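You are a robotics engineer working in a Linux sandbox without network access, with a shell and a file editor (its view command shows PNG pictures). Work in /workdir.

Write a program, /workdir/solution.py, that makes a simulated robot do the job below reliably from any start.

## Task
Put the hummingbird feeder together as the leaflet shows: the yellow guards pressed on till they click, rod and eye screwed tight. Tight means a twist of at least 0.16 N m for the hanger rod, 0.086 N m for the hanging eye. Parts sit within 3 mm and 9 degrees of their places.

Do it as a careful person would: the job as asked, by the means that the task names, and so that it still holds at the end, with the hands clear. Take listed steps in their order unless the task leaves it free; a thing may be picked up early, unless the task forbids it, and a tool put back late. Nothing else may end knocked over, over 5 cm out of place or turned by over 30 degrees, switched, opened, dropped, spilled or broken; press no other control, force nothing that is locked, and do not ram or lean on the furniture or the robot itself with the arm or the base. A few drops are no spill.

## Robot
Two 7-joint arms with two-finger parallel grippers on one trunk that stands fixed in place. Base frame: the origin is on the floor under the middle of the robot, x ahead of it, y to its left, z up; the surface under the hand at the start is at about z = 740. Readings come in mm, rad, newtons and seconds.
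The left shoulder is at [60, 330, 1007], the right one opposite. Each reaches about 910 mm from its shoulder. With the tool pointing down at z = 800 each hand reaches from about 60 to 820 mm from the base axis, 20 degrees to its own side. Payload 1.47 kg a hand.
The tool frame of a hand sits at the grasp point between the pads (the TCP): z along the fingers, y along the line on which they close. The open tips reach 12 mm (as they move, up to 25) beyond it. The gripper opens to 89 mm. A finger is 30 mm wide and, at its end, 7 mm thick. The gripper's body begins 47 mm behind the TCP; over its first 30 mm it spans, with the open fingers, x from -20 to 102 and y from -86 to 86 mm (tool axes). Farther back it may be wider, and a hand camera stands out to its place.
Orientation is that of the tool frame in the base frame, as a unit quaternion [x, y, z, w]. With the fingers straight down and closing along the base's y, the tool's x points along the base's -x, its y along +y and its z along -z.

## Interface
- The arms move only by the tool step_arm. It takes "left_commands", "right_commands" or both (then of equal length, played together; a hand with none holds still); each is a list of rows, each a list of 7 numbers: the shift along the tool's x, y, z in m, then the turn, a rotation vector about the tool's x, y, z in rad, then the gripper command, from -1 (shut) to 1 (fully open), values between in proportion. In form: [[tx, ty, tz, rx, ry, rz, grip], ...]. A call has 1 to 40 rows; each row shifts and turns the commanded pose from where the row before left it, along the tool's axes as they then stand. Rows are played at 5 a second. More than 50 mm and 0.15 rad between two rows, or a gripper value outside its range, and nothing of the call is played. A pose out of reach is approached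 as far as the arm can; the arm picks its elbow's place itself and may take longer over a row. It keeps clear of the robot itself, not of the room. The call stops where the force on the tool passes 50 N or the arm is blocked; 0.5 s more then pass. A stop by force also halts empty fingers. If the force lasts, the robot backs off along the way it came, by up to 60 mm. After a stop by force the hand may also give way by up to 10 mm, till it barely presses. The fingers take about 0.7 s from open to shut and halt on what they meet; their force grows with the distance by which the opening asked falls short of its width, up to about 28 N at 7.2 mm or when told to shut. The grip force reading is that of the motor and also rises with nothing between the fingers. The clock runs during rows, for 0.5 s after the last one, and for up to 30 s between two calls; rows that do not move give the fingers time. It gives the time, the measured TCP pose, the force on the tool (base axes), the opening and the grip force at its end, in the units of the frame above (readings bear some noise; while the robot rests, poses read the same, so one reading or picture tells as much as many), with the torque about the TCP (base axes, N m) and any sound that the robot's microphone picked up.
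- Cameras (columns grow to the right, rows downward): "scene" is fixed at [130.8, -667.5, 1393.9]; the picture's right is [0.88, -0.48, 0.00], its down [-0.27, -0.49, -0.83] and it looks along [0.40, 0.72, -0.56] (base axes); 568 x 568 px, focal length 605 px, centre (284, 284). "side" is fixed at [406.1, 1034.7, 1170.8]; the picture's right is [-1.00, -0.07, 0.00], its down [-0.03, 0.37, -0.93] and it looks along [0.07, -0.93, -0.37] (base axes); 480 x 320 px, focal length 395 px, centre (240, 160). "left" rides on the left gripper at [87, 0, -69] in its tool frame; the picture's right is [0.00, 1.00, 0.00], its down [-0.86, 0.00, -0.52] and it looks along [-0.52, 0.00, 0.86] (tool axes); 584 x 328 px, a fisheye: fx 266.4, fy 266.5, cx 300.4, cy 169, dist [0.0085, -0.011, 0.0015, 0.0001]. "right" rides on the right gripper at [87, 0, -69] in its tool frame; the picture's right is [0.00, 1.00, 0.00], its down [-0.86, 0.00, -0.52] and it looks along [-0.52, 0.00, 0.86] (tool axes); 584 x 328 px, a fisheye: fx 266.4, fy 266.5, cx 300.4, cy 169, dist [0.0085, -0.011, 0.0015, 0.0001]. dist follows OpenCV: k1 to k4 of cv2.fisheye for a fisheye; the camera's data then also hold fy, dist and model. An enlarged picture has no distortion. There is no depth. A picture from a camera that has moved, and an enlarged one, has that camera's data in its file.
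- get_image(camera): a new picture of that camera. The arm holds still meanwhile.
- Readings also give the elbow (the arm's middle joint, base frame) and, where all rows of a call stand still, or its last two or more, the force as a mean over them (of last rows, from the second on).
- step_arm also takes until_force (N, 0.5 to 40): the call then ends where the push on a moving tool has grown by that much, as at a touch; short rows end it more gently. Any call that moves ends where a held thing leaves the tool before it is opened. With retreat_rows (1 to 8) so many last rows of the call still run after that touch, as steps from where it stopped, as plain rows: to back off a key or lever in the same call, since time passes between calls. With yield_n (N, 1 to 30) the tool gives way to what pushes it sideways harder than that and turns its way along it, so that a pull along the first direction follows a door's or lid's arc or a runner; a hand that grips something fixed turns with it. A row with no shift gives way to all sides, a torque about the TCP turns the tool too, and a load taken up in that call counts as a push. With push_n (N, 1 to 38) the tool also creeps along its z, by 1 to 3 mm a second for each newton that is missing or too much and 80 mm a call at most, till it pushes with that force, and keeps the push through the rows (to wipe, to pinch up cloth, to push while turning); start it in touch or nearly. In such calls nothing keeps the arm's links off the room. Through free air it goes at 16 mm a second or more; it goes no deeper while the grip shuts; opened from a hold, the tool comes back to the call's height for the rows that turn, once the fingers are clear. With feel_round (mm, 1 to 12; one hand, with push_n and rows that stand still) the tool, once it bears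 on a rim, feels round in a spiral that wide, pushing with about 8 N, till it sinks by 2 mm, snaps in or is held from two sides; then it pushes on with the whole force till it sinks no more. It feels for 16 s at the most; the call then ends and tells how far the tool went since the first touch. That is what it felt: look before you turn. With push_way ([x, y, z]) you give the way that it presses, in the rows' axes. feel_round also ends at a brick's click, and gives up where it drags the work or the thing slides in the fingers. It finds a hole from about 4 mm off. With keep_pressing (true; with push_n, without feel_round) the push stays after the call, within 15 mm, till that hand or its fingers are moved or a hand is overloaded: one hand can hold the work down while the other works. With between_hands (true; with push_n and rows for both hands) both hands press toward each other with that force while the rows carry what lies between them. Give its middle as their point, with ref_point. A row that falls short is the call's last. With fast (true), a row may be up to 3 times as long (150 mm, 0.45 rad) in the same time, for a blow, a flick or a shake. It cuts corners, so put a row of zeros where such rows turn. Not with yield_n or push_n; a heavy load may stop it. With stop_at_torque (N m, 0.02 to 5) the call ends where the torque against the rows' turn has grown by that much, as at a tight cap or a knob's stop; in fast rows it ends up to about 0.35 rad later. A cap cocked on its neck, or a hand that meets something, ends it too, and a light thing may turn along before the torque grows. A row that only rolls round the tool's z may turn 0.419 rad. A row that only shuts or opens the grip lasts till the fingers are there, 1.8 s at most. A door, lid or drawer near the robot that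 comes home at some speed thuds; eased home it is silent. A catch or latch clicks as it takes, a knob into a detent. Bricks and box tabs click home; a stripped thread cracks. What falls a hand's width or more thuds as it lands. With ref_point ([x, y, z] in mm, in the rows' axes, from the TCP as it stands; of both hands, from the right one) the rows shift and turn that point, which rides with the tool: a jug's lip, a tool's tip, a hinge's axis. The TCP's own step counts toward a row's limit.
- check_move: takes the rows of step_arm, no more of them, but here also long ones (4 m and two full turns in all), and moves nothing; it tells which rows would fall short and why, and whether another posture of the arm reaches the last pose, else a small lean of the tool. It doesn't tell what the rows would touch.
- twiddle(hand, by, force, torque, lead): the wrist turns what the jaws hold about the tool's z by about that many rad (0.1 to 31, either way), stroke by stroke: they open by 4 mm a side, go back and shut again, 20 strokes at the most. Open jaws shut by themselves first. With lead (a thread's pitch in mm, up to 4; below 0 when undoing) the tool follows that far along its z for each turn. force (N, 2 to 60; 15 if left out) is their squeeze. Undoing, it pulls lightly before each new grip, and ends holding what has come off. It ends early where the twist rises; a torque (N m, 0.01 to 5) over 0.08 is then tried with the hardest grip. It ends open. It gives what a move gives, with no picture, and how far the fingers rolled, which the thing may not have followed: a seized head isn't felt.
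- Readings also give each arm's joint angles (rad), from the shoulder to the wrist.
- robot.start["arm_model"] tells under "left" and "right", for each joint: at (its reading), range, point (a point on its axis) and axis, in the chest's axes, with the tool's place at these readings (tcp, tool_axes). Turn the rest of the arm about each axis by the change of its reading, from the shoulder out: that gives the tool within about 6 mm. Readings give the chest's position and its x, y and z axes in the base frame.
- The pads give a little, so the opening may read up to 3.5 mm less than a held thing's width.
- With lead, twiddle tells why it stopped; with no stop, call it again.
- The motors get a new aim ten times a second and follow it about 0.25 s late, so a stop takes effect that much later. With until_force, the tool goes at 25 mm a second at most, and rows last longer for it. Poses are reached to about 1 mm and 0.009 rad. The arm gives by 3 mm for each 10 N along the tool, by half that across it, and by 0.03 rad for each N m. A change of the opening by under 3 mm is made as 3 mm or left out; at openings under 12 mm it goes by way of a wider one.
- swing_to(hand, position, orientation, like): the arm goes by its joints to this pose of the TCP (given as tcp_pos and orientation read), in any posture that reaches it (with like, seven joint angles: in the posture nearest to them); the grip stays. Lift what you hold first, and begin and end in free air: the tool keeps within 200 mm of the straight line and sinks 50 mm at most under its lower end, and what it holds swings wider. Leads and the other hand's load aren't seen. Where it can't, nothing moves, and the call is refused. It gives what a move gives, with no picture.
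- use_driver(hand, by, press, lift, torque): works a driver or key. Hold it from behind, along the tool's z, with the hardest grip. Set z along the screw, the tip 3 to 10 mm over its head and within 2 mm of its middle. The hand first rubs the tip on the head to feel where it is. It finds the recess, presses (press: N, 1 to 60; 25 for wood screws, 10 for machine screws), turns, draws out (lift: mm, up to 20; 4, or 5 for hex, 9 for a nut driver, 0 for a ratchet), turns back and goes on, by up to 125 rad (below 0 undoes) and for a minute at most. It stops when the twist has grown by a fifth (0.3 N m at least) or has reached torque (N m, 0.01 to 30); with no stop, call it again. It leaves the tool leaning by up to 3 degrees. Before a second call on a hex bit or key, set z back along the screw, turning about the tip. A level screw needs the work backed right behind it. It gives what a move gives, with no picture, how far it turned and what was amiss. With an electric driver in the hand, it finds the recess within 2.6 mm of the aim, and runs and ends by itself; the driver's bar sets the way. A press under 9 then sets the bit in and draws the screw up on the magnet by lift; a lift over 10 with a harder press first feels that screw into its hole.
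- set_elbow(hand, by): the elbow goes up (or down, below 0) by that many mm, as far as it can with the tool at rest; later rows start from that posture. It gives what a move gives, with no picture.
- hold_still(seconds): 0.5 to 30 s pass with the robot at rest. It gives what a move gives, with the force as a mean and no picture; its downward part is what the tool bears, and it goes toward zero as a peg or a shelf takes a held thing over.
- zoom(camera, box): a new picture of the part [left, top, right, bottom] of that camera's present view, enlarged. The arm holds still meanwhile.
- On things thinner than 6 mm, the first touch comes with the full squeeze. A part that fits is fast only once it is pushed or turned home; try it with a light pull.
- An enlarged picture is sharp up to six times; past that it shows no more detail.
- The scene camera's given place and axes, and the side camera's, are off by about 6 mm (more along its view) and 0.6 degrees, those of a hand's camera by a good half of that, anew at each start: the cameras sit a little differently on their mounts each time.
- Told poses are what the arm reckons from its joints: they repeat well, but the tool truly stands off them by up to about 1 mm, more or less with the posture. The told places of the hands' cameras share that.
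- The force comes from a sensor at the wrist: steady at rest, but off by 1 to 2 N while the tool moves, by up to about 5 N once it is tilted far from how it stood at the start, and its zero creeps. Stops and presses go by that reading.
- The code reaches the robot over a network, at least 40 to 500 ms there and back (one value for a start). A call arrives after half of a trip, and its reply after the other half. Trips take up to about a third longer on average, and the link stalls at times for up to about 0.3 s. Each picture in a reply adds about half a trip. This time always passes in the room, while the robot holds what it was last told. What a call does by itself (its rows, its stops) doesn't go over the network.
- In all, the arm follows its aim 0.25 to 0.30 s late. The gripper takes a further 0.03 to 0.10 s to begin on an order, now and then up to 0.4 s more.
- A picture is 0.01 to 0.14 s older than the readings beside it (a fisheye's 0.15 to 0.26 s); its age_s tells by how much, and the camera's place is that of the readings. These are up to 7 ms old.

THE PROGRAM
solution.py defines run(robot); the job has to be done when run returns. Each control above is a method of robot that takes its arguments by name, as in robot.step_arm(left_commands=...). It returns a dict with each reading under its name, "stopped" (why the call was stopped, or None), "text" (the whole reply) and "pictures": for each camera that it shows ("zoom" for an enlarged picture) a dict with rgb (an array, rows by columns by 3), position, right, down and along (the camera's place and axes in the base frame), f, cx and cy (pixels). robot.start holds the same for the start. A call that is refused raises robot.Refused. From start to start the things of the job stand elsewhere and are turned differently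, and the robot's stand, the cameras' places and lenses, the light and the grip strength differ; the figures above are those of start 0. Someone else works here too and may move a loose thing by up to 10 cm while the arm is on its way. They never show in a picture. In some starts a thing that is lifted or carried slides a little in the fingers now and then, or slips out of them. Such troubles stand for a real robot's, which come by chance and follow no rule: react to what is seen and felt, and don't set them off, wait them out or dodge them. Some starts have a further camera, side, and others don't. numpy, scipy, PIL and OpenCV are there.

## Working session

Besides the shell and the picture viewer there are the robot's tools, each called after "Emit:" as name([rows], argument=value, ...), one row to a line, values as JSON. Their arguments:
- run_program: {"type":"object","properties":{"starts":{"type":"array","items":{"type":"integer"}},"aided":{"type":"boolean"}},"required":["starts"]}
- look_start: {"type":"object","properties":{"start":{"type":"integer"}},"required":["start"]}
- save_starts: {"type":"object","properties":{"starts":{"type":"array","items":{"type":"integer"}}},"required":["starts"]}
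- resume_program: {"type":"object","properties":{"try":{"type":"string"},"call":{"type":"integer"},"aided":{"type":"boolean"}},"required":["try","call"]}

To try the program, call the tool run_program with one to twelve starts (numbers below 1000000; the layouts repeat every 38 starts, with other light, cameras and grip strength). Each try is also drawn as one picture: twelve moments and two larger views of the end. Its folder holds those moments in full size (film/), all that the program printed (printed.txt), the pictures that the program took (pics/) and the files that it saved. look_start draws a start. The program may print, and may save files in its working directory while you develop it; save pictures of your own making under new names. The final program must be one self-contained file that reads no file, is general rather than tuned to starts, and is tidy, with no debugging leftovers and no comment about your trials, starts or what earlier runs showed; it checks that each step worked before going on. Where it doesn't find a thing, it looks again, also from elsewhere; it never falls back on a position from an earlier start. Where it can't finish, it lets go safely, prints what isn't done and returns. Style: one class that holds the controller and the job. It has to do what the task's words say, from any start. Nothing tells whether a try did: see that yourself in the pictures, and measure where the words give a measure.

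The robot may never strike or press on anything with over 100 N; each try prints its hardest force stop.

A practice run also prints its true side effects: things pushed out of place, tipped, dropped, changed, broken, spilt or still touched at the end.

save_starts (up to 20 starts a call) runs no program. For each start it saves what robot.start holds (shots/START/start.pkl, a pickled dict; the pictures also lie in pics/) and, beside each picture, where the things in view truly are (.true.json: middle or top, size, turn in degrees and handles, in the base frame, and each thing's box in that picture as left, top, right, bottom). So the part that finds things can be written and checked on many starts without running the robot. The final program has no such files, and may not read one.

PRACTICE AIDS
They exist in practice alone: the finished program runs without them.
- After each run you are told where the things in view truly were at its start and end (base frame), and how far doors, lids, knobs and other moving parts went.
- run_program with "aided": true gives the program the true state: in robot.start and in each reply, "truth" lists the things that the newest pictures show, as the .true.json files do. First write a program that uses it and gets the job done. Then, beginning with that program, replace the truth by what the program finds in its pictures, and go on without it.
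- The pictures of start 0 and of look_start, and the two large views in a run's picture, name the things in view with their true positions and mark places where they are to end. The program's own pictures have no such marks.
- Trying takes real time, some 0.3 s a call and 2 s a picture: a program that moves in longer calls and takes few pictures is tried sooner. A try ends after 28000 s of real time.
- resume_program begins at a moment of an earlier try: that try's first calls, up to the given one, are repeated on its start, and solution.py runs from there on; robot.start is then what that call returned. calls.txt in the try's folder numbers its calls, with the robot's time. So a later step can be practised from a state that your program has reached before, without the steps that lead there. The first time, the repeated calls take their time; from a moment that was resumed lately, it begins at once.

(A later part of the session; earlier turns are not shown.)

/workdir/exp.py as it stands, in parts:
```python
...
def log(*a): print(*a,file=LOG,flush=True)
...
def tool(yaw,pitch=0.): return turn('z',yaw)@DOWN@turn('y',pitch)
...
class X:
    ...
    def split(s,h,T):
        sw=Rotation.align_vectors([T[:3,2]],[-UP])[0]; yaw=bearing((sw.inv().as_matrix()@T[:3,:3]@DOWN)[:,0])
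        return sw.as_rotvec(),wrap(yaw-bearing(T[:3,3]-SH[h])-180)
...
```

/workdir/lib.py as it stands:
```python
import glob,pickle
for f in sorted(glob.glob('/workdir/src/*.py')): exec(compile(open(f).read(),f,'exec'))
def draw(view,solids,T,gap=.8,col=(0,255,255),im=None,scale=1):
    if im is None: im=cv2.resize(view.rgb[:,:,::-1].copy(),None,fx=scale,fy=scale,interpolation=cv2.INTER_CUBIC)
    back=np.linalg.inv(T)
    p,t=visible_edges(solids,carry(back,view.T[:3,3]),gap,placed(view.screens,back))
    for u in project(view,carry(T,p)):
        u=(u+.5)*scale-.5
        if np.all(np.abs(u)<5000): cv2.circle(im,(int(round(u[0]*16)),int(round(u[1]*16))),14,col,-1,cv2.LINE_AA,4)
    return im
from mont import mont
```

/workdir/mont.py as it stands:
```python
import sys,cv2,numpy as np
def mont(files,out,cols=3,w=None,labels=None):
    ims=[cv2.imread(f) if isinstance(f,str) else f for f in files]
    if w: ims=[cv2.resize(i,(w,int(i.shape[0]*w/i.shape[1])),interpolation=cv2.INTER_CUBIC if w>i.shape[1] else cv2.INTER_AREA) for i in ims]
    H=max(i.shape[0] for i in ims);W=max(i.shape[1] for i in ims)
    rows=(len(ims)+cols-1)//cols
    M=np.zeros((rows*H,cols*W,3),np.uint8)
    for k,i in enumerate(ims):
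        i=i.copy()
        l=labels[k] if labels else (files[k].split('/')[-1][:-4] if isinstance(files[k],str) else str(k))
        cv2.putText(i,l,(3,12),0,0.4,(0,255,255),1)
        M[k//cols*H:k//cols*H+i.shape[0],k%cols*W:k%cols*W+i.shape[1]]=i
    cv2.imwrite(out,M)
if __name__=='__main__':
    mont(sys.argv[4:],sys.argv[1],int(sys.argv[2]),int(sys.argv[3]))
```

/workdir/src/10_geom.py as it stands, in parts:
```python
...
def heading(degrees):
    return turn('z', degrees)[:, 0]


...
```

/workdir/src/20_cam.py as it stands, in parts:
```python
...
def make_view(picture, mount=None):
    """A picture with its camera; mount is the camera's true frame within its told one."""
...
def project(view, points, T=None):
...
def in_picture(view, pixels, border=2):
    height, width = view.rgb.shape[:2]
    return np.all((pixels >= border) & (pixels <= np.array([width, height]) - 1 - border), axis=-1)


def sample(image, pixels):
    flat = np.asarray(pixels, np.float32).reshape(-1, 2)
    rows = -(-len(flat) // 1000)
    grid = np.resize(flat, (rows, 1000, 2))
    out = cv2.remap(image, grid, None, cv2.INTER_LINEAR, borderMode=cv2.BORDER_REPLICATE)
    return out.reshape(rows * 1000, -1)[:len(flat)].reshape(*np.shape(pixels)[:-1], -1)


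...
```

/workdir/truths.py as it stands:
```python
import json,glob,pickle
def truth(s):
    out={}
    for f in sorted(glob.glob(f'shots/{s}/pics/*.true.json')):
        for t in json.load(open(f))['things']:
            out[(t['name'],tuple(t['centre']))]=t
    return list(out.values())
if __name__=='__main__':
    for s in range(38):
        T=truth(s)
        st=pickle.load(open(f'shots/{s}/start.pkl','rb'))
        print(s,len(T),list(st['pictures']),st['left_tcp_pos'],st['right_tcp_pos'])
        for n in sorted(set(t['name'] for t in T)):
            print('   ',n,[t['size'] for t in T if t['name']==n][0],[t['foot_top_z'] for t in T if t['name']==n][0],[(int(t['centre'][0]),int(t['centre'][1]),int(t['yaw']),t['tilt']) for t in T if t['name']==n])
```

```bash
cd /workdir; cat runs/013_start0/log.txt | sed 's/the commanded pose now lies.*//' | cut -c1-230; ls runs/013_start0/pics | head -30 | tr '\n' ' '
```

```text
2 jaws right t 272.7 [601.0, 29.3, 911.5] F [0.46, -0.63, 0.17] M [0.04, 0.07, 0.0] w 35.6 0.0
3 go right t 273.9 [601.0, 28.6, 981.5] F [-0.1, -0.4, -0.2] M [0.07, -0.02, -0.01] w 35.6 0.1
4 go right t 279.2 [601.8, -62.2, 999.9] F [0.7, -0.4, 0.1] M [0.03, 0.1, 0.04] w 35.6 0.1
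5 go right t 281.3 [601.3, -7.2, 874.7] F [1.11, -0.24, -0.22] M [0.06, 0.12, 0.06] w 35.6 0.1
    truth feeder basin [601.0, 27.0, 780.0] 98.0 0 [746.0, 814.0]
    truth hanger rod [601.0, 27.0, 867.0] 22.0 0 [802.0, 931.0]
  fit 6 rod [601.08  27.11 801.99] yaw 0.0 lean 0.1 score 0.65 share 0.88
7 jaws left t 283.6 [400.1, 350.9, 997.9] F [-0.08, 0.28, 0.48] M [-0.04, 0.01, 0.0] w 0.0 22.6
8 go left t 287.6 [599.2, 136.0, 933.7] F [-0.4, 0.0, 0.2] M [0.02, -0.05, 0.03] w 0.0 22.9
9 go left t 289.4 [599.2, 77.0, 821.8] F [0.0, 0.0, 0.5] M [0.04, 0.0, 0.0] w 0.0 22.5
10 go{'until_force': 3} left t 291.3 [599.2, 76.6, 814.4] F [-0.2, -0.3, 1.0] M [0.06, -0.01, 0.0] w 0.0 22.6 stopped in row 6 (left hand): the force on the tool changed by as much as was asked; 
11 go left t 293.0 [599.7, 76.6, 814.3] F [-7.58, 1.6, 16.2] M [0.16, 0.18, -0.02] w 0.0 22.0
12 go{'until_force': 8} right t 296.8 [600.9, 17.1, 830.9] F [0.85, -0.67, 0.22] M [0.06, 0.13, 0.06] w 35.6 0.1
13 still right t 297.9 [601.0, 17.2, 831.2] F [0.83, -0.66, 0.02] M [0.06, 0.11, 0.05] w 35.6 0.0
14 jaws right t 299.4 [601.9, 17.4, 830.6] F [2.17, -1.37, 0.24] M [0.02, 0.06, 0.0] w 23.7 27.7
    truth feeder basin [602.0, 27.0, 780.0] 97.0 0 [746.0, 814.0]
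    truth hanger rod [602.0, 27.0, 867.0] 21.0 0 [802.0, 931.0]
18 inch right t 301.4 [601.4, 17.4, 830.6] F [3.68, -1.45, -0.08] M [0.06, 0.14, -0.01] w 23.7 28.0
  yaw 88.6 torque -0.033 left [-3.64, 0.44, 14.61] [0.15, 0.07, -0.05]
19 inch right t 302.8 [600.9, 17.2, 830.7] F [2.56, -1.1, -0.1] M [0.08, 0.14, 0.08] w 23.7 27.7
  yaw 87.3 torque 0.047 left [-3.03, 0.33, 14.3] [0.15, 0.06, -0.05]
    truth feeder basin [601.0, 27.0, 780.0] 96.0 0 [746.0, 814.0]
    truth hanger rod [601.0, 27.0, 867.0] 18.0 0 [802.0, 931.0]
21 inch right t 304.5 [600.7, 17.4, 830.8] F [0.45, -2.85, -0.13] M [0.02, 0.17, 0.17] w 23.7 28.2
  yaw 85.9 torque 0.117 left [-2.61, 0.37, 14.05] [0.14, 0.06, -0.05]
22 inch right t 305.9 [600.1, 17.4, 830.9] F [0.64, -1.61, -0.06] M [0.06, 0.13, 0.16] w 23.7 27.9
  yaw 84.5 torque 0.109 left [-2.37, 0.4, 13.97] [0.14, 0.04, -0.04]
    truth feeder basin [601.0, 27.0, 780.0] 96.0 0 [746.0, 815.0]
    truth hanger rod [601.0, 27.0, 867.0] 16.0 0 [802.0, 931.0]
24 inch right t 307.6 [599.6, 17.5, 831.0] F [-0.24, -2.39, -0.13] M [0.02, 0.12, 0.18] w 23.7 27.1
  yaw 83.0 torque 0.122 left [-1.96, 0.38, 13.81] [0.14, 0.04, -0.05]
25 inch right t 309.1 [599.6, 17.8, 831.0] F [-1.44, -2.22, 0.09] M [0.11, 0.07, 0.24] w 23.7 27.6
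  yaw 81.7 torque 0.171 left [-1.44, 0.57, 13.6] [0.16, 0.03, -0.05]
    truth feeder basin [600.0, 27.0, 780.0] 95.0 0 [745.0, 815.0]
    truth hanger rod [601.0, 28.0, 867.0] 13.0 0 [802.0, 932.0]
27 inch right t 310.7 [599.5, 17.7, 830.8] F [-2.72, -1.62, -0.24] M [0.07, 0.13, 0.29] w 23.7 28.2
  yaw 80.2 torque 0.208 left [-0.89, 0.34, 13.31] [0.15, 0.03, -0.05]
28 inch right t 312.2 [599.1, 17.5, 830.7] F [-1.62, -0.58, -0.14] M [0.06, 0.11, 0.28] w 23.7 27.9
  yaw 78.5 torque 0.206 left [-0.66, 0.15, 13.22] [0.13, 0.01, -0.05]
    truth feeder basin [601.0, 27.0, 780.0] 95.0 0 [746.0, 814.0]
    truth hanger rod [601.0, 27.0, 867.0] 13.0 0 [802.0, 931.0]
30 inch right t 313.8 [599.2, 17.9, 830.8] F [-3.33, -1.48, -0.12] M [0.04, 0.13, 0.32] w 23.7 28.2
  yaw 77.2 torque 0.233 left [-0.1, 0.19, 12.93] [0.15, 0.01, -0.05]
31 inch right t 315.3 [598.8, 18.0, 830.8] F [-2.2, -0.16, -0.13] M [0.09, 0.07, 0.31] w 23.7 28.2
  yaw 75.6 torque 0.231 left [0.06, 0.12, 12.89] [0.13, 0.0, -0.06]
    truth feeder basin [601.0, 27.0, 780.0] 94.0 0 [746.0, 814.0]
    truth hanger rod [601.0, 27.0, 867.0] 12.0 0 [802.0, 931.0]
33 inch right t 316.9 [598.5, 18.1, 830.7] F [-1.88, 0.02, -0.3] M [0.08, 0.09, 0.33] w 23.7 27.9
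  yaw 74.2 torque 0.254 left [0.32, 0.0, 12.74] [0.12, -0.03, -0.05]
34 inch right t 318.4 [598.4, 18.3, 830.6] F [-2.28, 0.07, -0.2] M [0.07, 0.09, 0.35] w 23.7 27.7
  yaw 72.7 torque 0.271 left [0.59, -0.04, 12.56] [0.11, -0.05, -0.04]
    truth feeder basin [601.0, 27.0, 780.0] 94.0 0 [746.0, 814.0]
    truth hanger rod [601.0, 27.0, 867.0] 10.0 0 [802.0, 931.0]
36 inch right t 320.0 [598.1, 18.4, 830.6] F [-2.05, 0.3, -0.08] M [0.11, 0.07, 0.36] w 23.7 27.6
  yaw 71.1 torque 0.282 left [0.87, -0.13, 12.45] [0.13, -0.06, -0.04]
37 inch right t 321.5 [597.2, 18.8, 830.7] F [-3.2, -0.04, -0.03] M [0.14, 0.01, 0.34] w 23.7 28.1
  yaw 69.7 torque 0.254 left [1.27, 0.02, 12.29] [0.13, -0.05, -0.05]
    truth feeder basin [600.0, 27.0, 780.0] 93.0 0 [746.0, 815.0]
    truth hanger rod [600.0, 28.0, 867.0] 8.0 0 [802.0, 931.0]
39 inch right t 323.1 [597.0, 19.0, 830.7] F [-3.69, 0.04, 0.01] M [0.11, 0.07, 0.41] w 23.7 27.9
  yaw 68.2 torque 0.320 left [1.59, -0.03, 12.08] [0.13, -0.06, -0.05]
40 inch right t 324.6 [596.7, 19.5, 830.8] F [-3.9, 0.1, -0.14] M [0.16, 0.04, 0.42] w 23.7 28.1
  yaw 66.8 torque 0.331 left [2.06, 0.23, 11.9] [0.12, -0.08, -0.04]
    truth feeder basin [600.0, 28.0, 780.0] 92.0 0 [745.0, 815.0]
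    truth hanger rod [600.0, 28.0, 867.0] 7.0 0 [802.0, 931.0]
42 inch right t 326.2 [596.4, 19.7, 830.7] F [-3.85, -0.07, -0.14] M [0.15, 0.04, 0.43] w 23.7 27.3
  yaw 65.5 torque 0.343 left [2.28, 0.21, 11.8] [0.12, -0.08, -0.04]
43 inch right t 327.6 [595.9, 20.1, 830.6] F [-4.11, 0.2, 0.22] M [0.2, 0.02, 0.45] w 23.7 27.6
  yaw 63.8 torque 0.361 left [2.6, 0.3, 11.64] [0.11, -0.1, -0.03]
    truth feeder basin [599.0, 28.0, 780.0] 91.0 0 [746.0, 815.0]
    truth hanger rod [599.0, 28.0, 867.0] 5.0 0 [802.0, 931.0]
45 inch right t 329.3 [595.9, 20.4, 830.7] F [-4.23, 0.82, -0.22] M [0.24, -0.03, 0.46] w 23.7 28.0
  yaw 62.4 torque 0.368 left [2.86, 0.22, 11.57] [0.1, -0.1, -0.04]
46 inch right t 330.8 [595.9, 20.5, 830.8] F [-3.52, 1.52, -0.14] M [0.23, -0.04, 0.43] w 23.7 27.7
  yaw 60.9 torque 0.340 left [3.02, 0.17, 11.54] [0.13, -0.1, -0.04]
    truth feeder basin [599.0, 28.0, 780.0] 91.0 0 [745.0, 815.0]
    truth hanger rod [600.0, 28.0, 867.0] 5.0 0 [802.0, 931.0]
48 inch right t 332.4 [595.7, 20.5, 830.8] F [-3.51, 1.45, -0.36] M [0.25, -0.04, 0.42] w 23.7 27.6
  yaw 59.4 torque 0.330 left [3.12, 0.01, 11.42] [0.11, -0.11, -0.04]
49 inch right t 333.9 [595.5, 21.0, 830.9] F [-3.48, 1.71, -0.25] M [0.27, -0.07, 0.42] w 23.7 27.9
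  yaw 58.3 torque 0.330 left [3.37, 0.08, 11.32] [0.12, -0.11, -0.04]
    truth feeder basin [599.0, 28.0, 780.0] 91.0 1 [745.0, 816.0]
    truth hanger rod [599.0, 29.0, 867.0] 4.0 1 [802.0, 932.0]
205_zoom.json 205_zoom.png 216_zoom.json 216_zoom.png 217_scene.json 217_scene.png 218_left.json 218_left.png 221_zoom.json 221_zoom.png 224_zoom.json 224_zoom.png 227_zoom.json 227_zoom.png 230_zoom.json 230_zoom.png 233_zoom.json 233_zoom.png 237_zoom.json 237_zoom.png 240_zoom.json 240_zoom.png 243_zoom.json 243_zoom.png 246_zoom.json 246_zoom.png 249_zoom.json 249_zoom.png 253_zoom.json 253_zoom.png 
```

```bash
cd /workdir
ls runs/00[3-6]*/pics | tr '\n' ' ' | cut -c1-1500; cat t3.py | head -50
```

```text
runs/003_start0/pics: 000_left.json 000_left.png 000_right.json 000_right.png 000_scene.json 000_scene.png 000_side.json 000_side.png 001_zoom.json 001_zoom.png 002_zoom.json 002_zoom.png 003_zoom.json 003_zoom.png 004_zoom.json 004_zoom.png 005_zoom.json 005_zoom.png 006_zoom.json 006_zoom.png 007_zoom.json 007_zoom.png 008_zoom.json 008_zoom.png 009_zoom.json 009_zoom.png 010_zoom.json 010_zoom.png 011_zoom.json 011_zoom.png 012_zoom.json 012_zoom.png  runs/004_start0/pics: 000_left.json 000_left.png 000_right.json 000_right.png 000_scene.json 000_scene.png 000_side.json 000_side.png 005_zoom.json 005_zoom.png 006_zoom.json 006_zoom.png 007_right.json 007_right.png 014_zoom.json 014_zoom.png  runs/005_start0/pics: 000_left.json 000_left.png 000_right.json 000_right.png 000_scene.json 000_scene.png 000_side.json 000_side.png 003_zoom.json 003_zoom.png 005_zoom.json 005_zoom.png 009_zoom.json 009_zoom.png 013_zoom.json 013_zoom.png 015_zoom.json 015_zoom.png 017_zoom.json 017_zoom.png 020_zoom.json 020_zoom.png 023_zoom.json 023_zoom.png 027_zoom.json 027_zoom.png 031_zoom.json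 031_zoom.png 035_zoom.json 035_zoom.png 039_zoom.json 039_zoom.png 043_zoom.json 043_zoom.png 047_zoom.json 047_zoom.png 051_zoom.json 051_zoom.png 055_zoom.json 055_zoom.png 059_zoom.json 059_zoom.png 063_zoom.json 063_zoom.png 067_zoom.json 067_zoom.png 071_zoom.json 071_zoom.png 075_zoom.json 075_zoom.png 087_zoom.json 087_zoom.png 094_zoom.json 094_zoom.png 101_zoom.json 101_zoom.png 108_zoom.json 
from shapefit import *
import time
L=pickle.load(open('runs/006_start0/log.pkl','rb'))
F=[lathe([(18,0),(18,7),(16.1,9)],bore=4.45,petals=8)]
for h in ('right','left'):
    V=[make_view(l['pic']) for l in L if l['hand']==h and l['tag']=='flower']; obs=[]
    t=time.time()
    for v in V:
        sc,T=edge_search(v,F,[frame([520,-67,746],turn('z',a)) for a in range(0,60,10)],8)[0]
        x,sh=edge_fit([v],lambda x,w:(F,frame(x[:3],turn('z',x[3])),w.T),[*T[:3,3],bearing(T[:,0])],[2,2,5,5],gap=.7)
        obs.append(x); print(round(sc,2),round(sh,2),end='; ')
    print(time.time()-t)
    from scipy.optimize import least_squares
    def res(x):
        M=nudge(np.eye(4),x[:6]); P=np.array([x[6],x[7],753.])
        return np.concatenate([(project(v,P,v.told@M)-project(v,o[:3]+[0,0,7]))/v.f*np.linalg.norm(v.told[:3,3]-P) for v,o in zip(V,obs)]+[x[:3]/3*.1,x[3:6]/.006*.1])
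    r=least_squares(res,[0]*6+[520,-67]); print(r.x[:3],np.degrees(r.x[3:6]),r.x[6:]); print(np.round(r.fun[:-6].reshape(-1,2),2).tolist())
    x,sh=edge_fit(V,lambda x,w:(F,frame([x[6],x[7],746],turn('z',x[8])),w.told@nudge(np.eye(4),x[:6])),[*r.x,10],[3,3,3,.01,.01,.01,2,2,3],spans=(1,.8,.6,.4),gap=.7)
    print(x[:3],np.degrees(x[3:6]),x[6:],sh)
    pickle.dump(nudge(np.eye(4),x[:6]),open(f'm_{h}.pkl','wb'))
M=pickle.load(open('m_left.pkl','rb')); G=lambda tag:[make_view(l['pic'],M) for l in L if l['tag']==tag]
def flower(R,d,h,c,cz,hole): return [lathe([(R,0),(R,h-cz),(R-c,h)],bore=hole,petals=d)]
out=[]
def guard(r,h,h1,r2,d): return [lathe([(r,0),(r,h1),(r2,h)]),lathe([(d,h+.1),(d,h+.11)],rims=[1])]
ims=shapefit(G('guard'),guard,dict(r=8.5,h=14,h1=11,r2=6,d=1.8),frame([435,9,746]),free=(1,1,.3,0,0,0))
def perch(a,h,b,w,t,l,rb,lb,zb): return [block([-a,-a,0],[a,a,h]),block([-b,-b,h+.1],[b,b,h+.11]),block([a-1,-w,0],[l-1,w,t]),lathe([(rb-1.5,-lb-2),(rb,-lb),(rb,lb),(rb-1.5,lb+2)],T=frame([l,0,zb],turn('x',90)),rims=[])]
ims=shapefit(G('perch'),perch,dict(a=7.3,h=14.5,b=3.3,w=2.6,t=4.5,l=31,rb=2.5,lb=20,zb=2.5),frame([469.6,158.6,746],turn('z',-132)),free=(1,1,.3,0,0,.2)); out+=[cv2.resize(ims[1],(400,400))]
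def eye(r,h,h2,r2,b,R,t,zc,roll):
    s=[lathe([(r,0),(r,h),(r2,h2)]),lathe([(b,-.11),(b,-.1)],rims=[0])]
    for k in range(16): s.append(lathe([(t,-1.8),(t,1.8)],rims=[],T=frame([0,0,zc],turn('z',roll*10)@turn('y',22.5*k))@frame([R,0,0])))
    return s
ims=shapefit(G('eye'),eye,dict(r=10.7,h=17,h2=21,r2=5,b=3.1,R=10.5,t=1.7,zc=30,roll=0),frame([467.4,64.8,756.6],turn('z',33)@turn('y',90)@turn('z',90)),free=(1,1,1,.1,.1,.1)); out+=[cv2.resize(i,(400,400)) for i in ims[:2]]
def cover(R,t,rh,hh,b,p1,r1,h1,c1,p2,a,h2):
    s=[lathe([(R,0),(R,t)]),lathe([(rh,t),(rh,hh)],bore=b)]
    for k in range(4):
        T=frame(axes=turn('z',90*k)); s+=[lathe([(r1,t),(r1,h1-2),(r1-c1,h1)],T=T@frame([p1,0,0]),rims=[2]),block([p2-a,-a,t],[p2+a,a,h2],T)]
    return s
ims=shapefit(G('cover'),cover,dict(R=92,t=4,rh=14,hh=23.5,b=4.5,p1=47,r1=4,h1=23,c1=1,p2=78,a=3,h2=17),frame([636,305,746],turn('z',159)),free=(1,1,.3,0,0,.2),spans=(3,3,3,2,2,2,1.5,1,1,1,.7,.7,.5,.5),gap=1); out+=ims[:2]
def basin(R,ri,H,rp0,rp,hp,rs,Hs,c): return [lathe([(R,H-.2),(R,H)],bore=ri,rims=[1]),lathe([(rp0,3),(rp,hp)]),lathe([(rs,hp),(rs,Hs-1.6),(rs-c,Hs)],rims=[2])]
ims=shapefit(G('basin')+G('stud')+G('basinside'),basin,dict(R=82,ri=80,H=33,rp0=9,rp=7,hp=35,rs=4,Hs=68,c=1.2),frame([615,76,746]),free=(1,1,.1,0,0,0),spans=(4,4,3,3,2,2,1.5,1,1,1,.7,.7,.5,.5),gap=1,ps=3); out+=[ims[0],ims[3],ims[-1]]
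mont(out,'v/a.png',4,440)
```

```bash
cd /workdir; python3 - <<'E'
import pickle,glob,cv2
from mont import mont
ims=[];lab=[]
for d in sorted(glob.glob('runs/009_*')):
    o=pickle.load(open(d+'/out.pkl','rb'))
    ims.append(o[2]['pic']['rgb'][:,:,::-1].copy()); lab.append(d[-7:])
mont(ims,'v/a.png',3,None,lab)
print(o[2]['pic'].keys())
E
```

```text
dict_keys(['position', 'right', 'down', 'along', 'f', 'cx', 'cy', 'fy', 'dist', 'model', 'age_s', 'rgb'])
```

View /workdir/v/a.png

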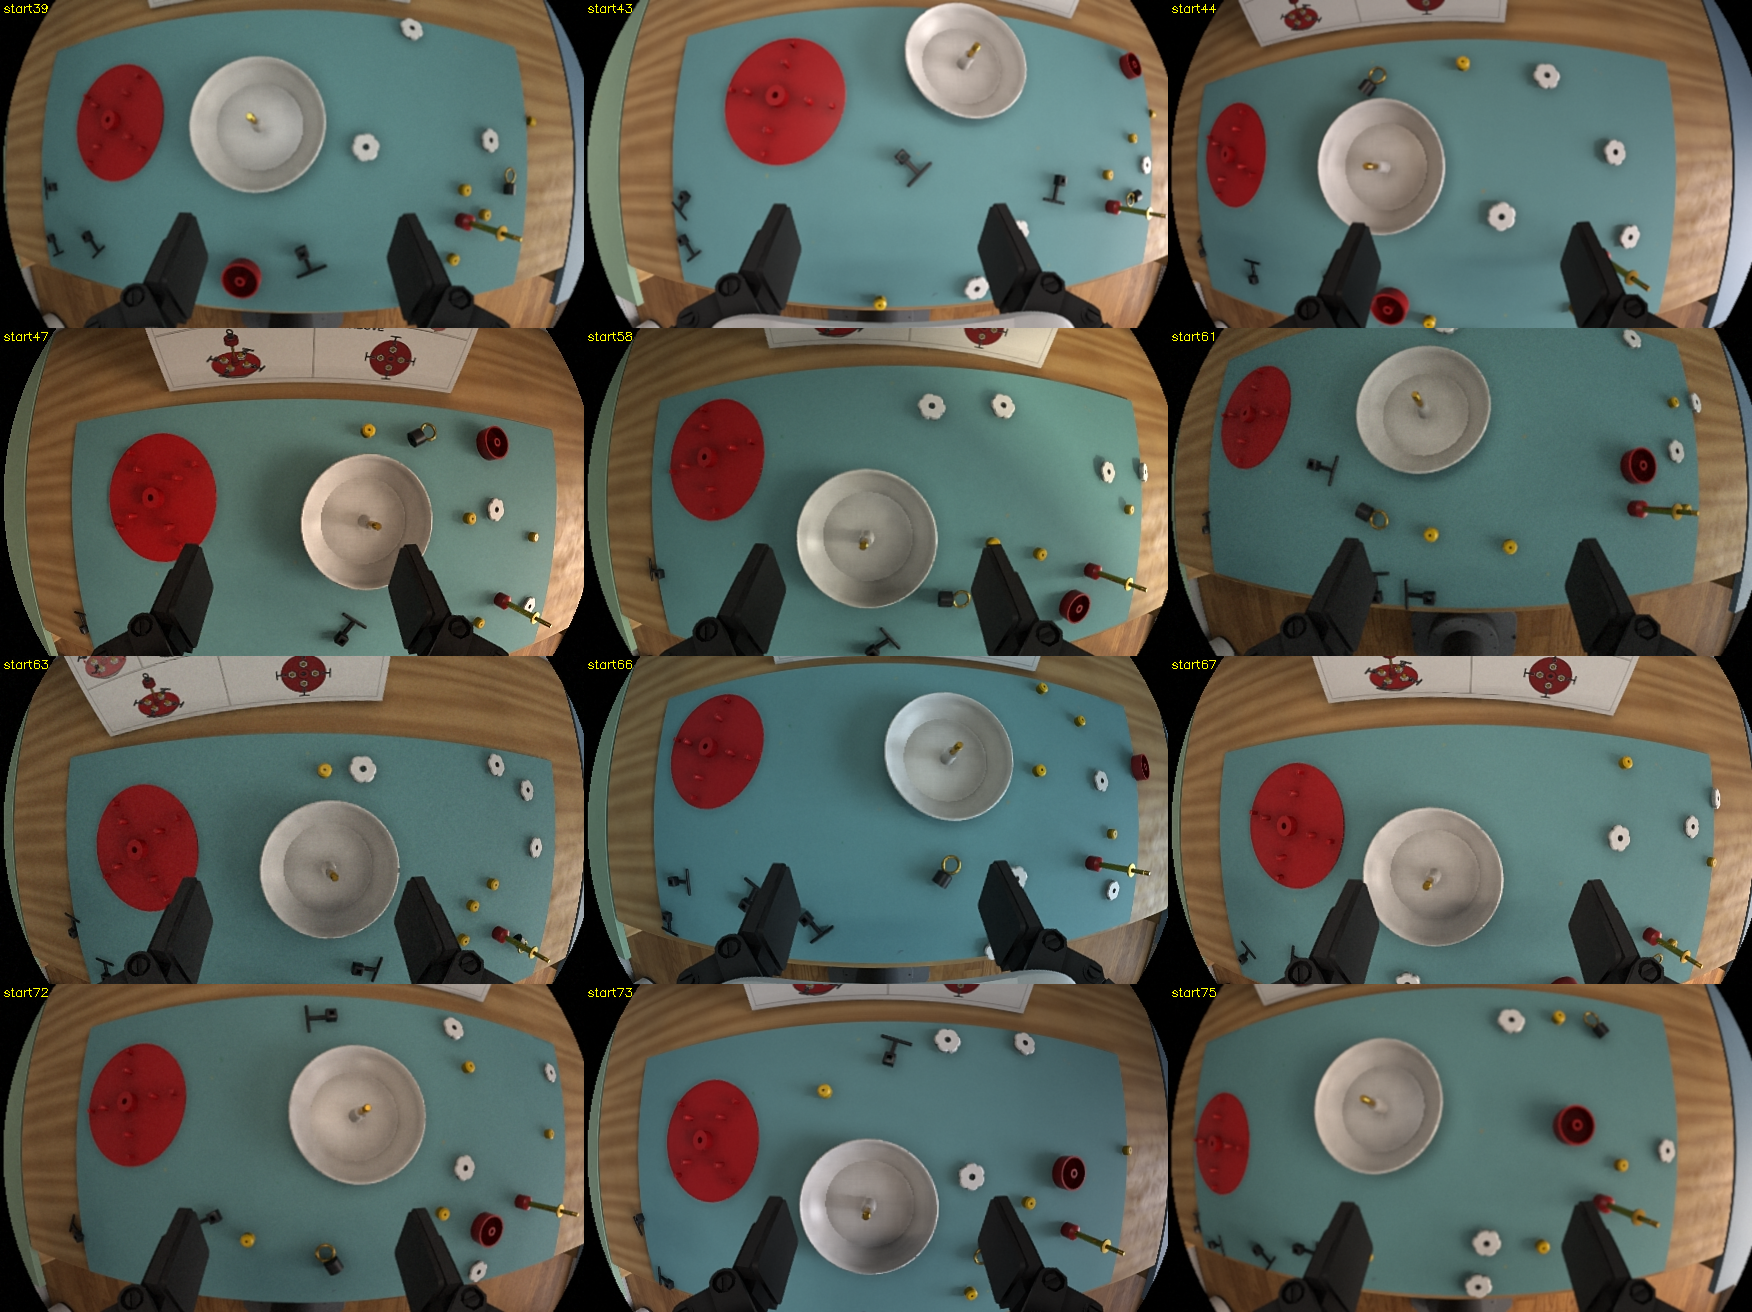

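```bash
cd /workdir; python3 mont.py v/a.png 6 260 runs/003_start0/pics/0*_zoom.png
```

```text
(no output)
```

View /workdir/v/a.png

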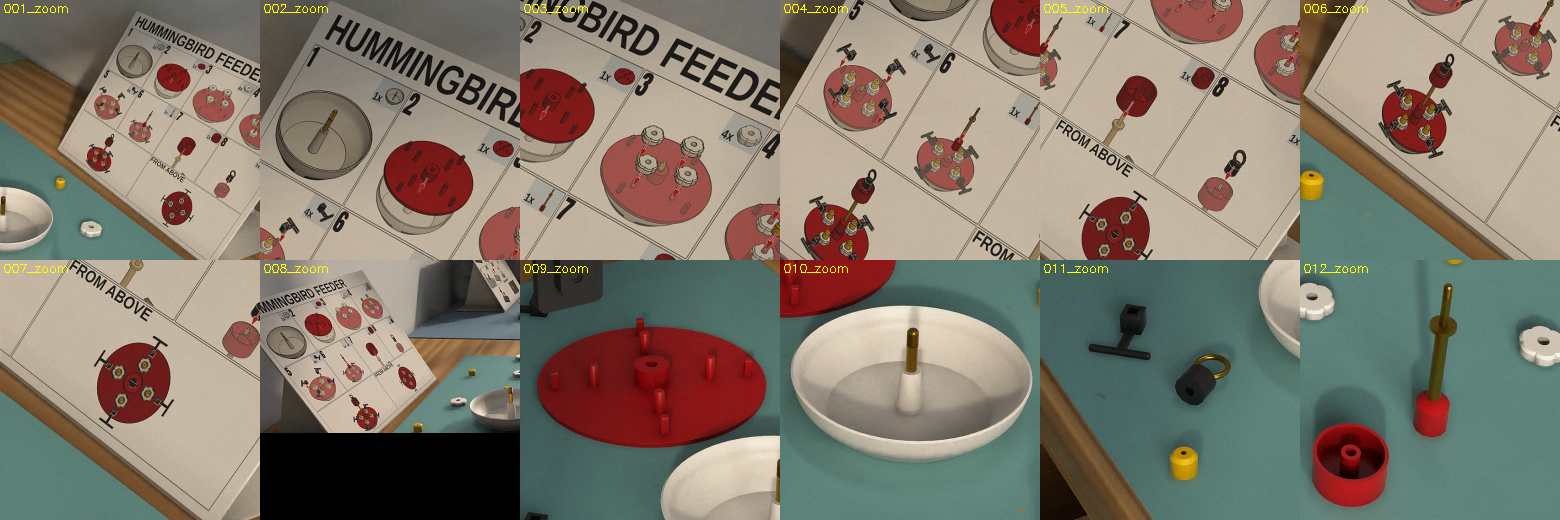

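```bash
cd /workdir; python3 - <<'E'
import cv2,numpy as np,json
im=cv2.imread('runs/003_start0/pics/007_zoom.png'); print(im.shape)
# rectify by the four perch ends
s=im.shape[0]/260
src=np.float32([[160,78],[170,147],[104,166],[98,98]])*s
dst=np.float32([[450,50],[850,450],[450,850],[50,450]])
cv2.imwrite('v/a.png',cv2.warpPerspective(im,cv2.getPerspectiveTransform(src,dst),(900,900),flags=cv2.INTER_CUBIC))
E
```

```text
(568, 568, 3)
```

View /workdir/v/a.png

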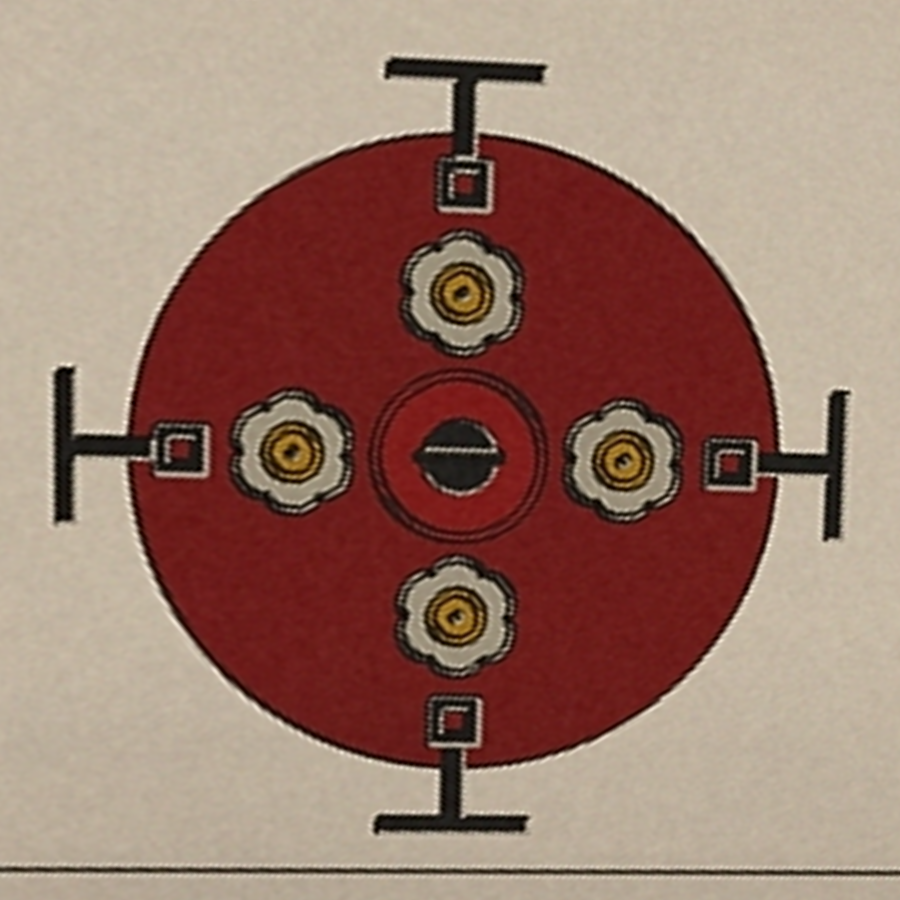

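```bash
cd /workdir
cat > t4.py <<'E'
from lib import *
from truths import truth
import glob
def all_views():
    for s in range(38):
        st=pickle.load(open(f'shots/{s}/start.pkl','rb'))
        for h in('left','right'): yield s,make_view(st['pictures'][h]),truth(s)
    for d in sorted(glob.glob('runs/009_*')):
        s=int(d.split('start')[1])
        for o in pickle.load(open(d+'/out.pkl','rb'))[:3]: yield s,make_view(o['pic']),truth(s%38)
if __name__=='__main__':
    import matplotlib; matplotlib.use('Agg'); import matplotlib.pyplot as plt
    D={k:[] for k in('mat','wood','white','basin','red','yellow','black')}; mats=[]
    for s,v,T in all_views():
        im=v.rgb.astype(np.float32)+4
        teal=(im[...,1]>1.15*im[...,0])&(im[...,2]>1.05*im[...,0])&(im[...,1]>40)
        ref=np.median(im[teal],axis=0); mats.append(ref)
        L=np.log(im/ref)
        D['mat'].append(L[teal][::400])
        def add(k,P):
            u=project(v,np.array(P,float))
            ok=in_picture(v,u,8)&(u[:,1]<190)
            if ok.any(): D[k].append(sample(L,u[ok]))
        for t in T:
            c=np.array(t['centre']); ring=lambda r,z:[[c[0]+r*np.cos(a),c[1]+r*np.sin(a),z] for a in np.arange(8)*.785]
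            n=t['name']
            if 'flower' in n: add('white',ring(11,755))
            if 'basin' in n: add('basin',ring(70,775))
            if 'cover' in n: add('red',ring(65,750))
            if 'moat' in n: add('red',ring(14,762))
            if 'guard' in n: add('yellow',ring(4.5,756))
            if 'perch' in n: add('black',[c[:2].tolist()+[753]]-10*heading(t['yaw'])+np.zeros((1,3)))
        wood=(im[...,0]>1.15*im[...,1])&(im[...,1]>1.15*im[...,2])&(im[...,0]<1.8*im[...,1]); D['wood'].append(L[wood][::600])
    mats=np.array(mats); print(mats.min(0),np.median(mats,0),mats.max(0))
    f,ax=plt.subplots(1,2,figsize=(16,8))
    for k,c in zip(D,['c','peru','m','pink','r','y','k']):
        L=np.vstack(D[k]); ax[0].scatter(L[:,0]-L[:,1],L[:,1]-L[:,2],s=3,c=c); ax[1].scatter(L[:,0]-L[:,1],L.max(1) if 0 else L[:,1],s=3,c=c)
    ax[0].set_xlabel('r-g');ax[0].set_ylabel('g-b');ax[1].set_ylabel('g');ax[0].grid();ax[1].grid();plt.tight_layout();plt.savefig('v/a.png',dpi=80)
E
python3 t4.py
```

```text
Traceback (most recent call last):
  File "/workdir/t4.py", line 12, in <module>
    import matplotlib; matplotlib.use('Agg'); import matplotlib.pyplot as plt
    ^^^^^^^^^^^^^^^^^
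ModuleNotFoundError: No module named 'matplotlib'
```

View /workdir/v/a.png

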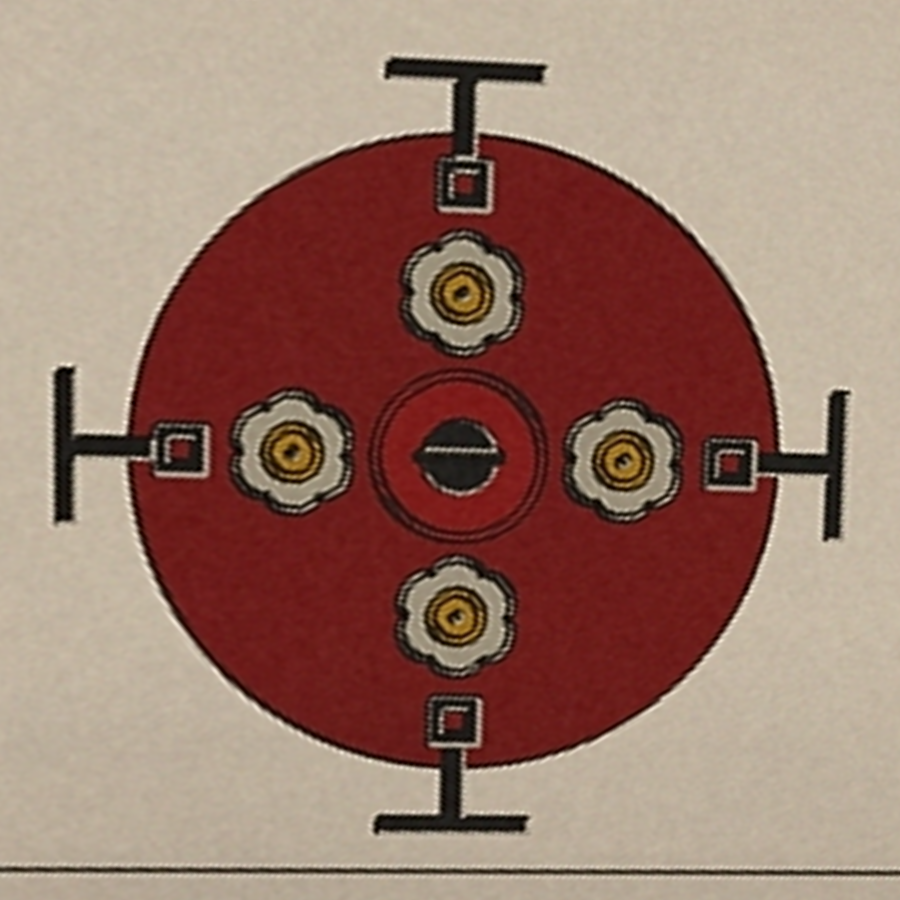

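```bash
cd /workdir; python3 - <<'E'
s=open('t4.py').read()
s=s.replace("    import matplotlib; matplotlib.use('Agg'); import matplotlib.pyplot as plt\n","")
s=s[:s.index("    f,ax=")]+'''    im=np.full((600,1300,3),255,np.uint8)
    for x in np.arange(-.5,2.6,.5):
        for o in(0,650): cv2.line(im,(int(o+100+x*200),0),(int(o+100+x*200),600),(200,200,200)); cv2.putText(im,'%.1f'%x,(int(o+100+x*200),595),0,.4,0)
    for y in np.arange(-2,2.6,.5):
        cv2.line(im,(0,int(450-y*170)),(640,int(450-y*170)),(200,200,200)); cv2.putText(im,'%.1f'%y,(0,int(450-y*170)),0,.4,0)
        cv2.line(im,(650,int(200-y*170)),(1300,int(200-y*170)),(200,200,200)); cv2.putText(im,'%.1f'%y,(650,int(200-y*170)),0,.4,0)
    for k,c in zip(D,[(200,200,0),(40,100,160),(255,0,255),(255,120,120),(0,0,255),(0,200,220),(0,0,0)]):
        for r,g,b in np.vstack(D[k]):
            cv2.circle(im,(int(100+(r-g)*200),int(450-(g-b)*170)),1,c,-1); cv2.circle(im,(int(750+(r-g)*200),int(200-g*170)),1,c,-1)
    cv2.imwrite('v/a.png',im)
'''
open('t4.py','w').write(s)
E
python3 t4.py
```

```text
[69. 95. 91.] [ 93.5 129.  126. ] [128. 180. 175.]
```

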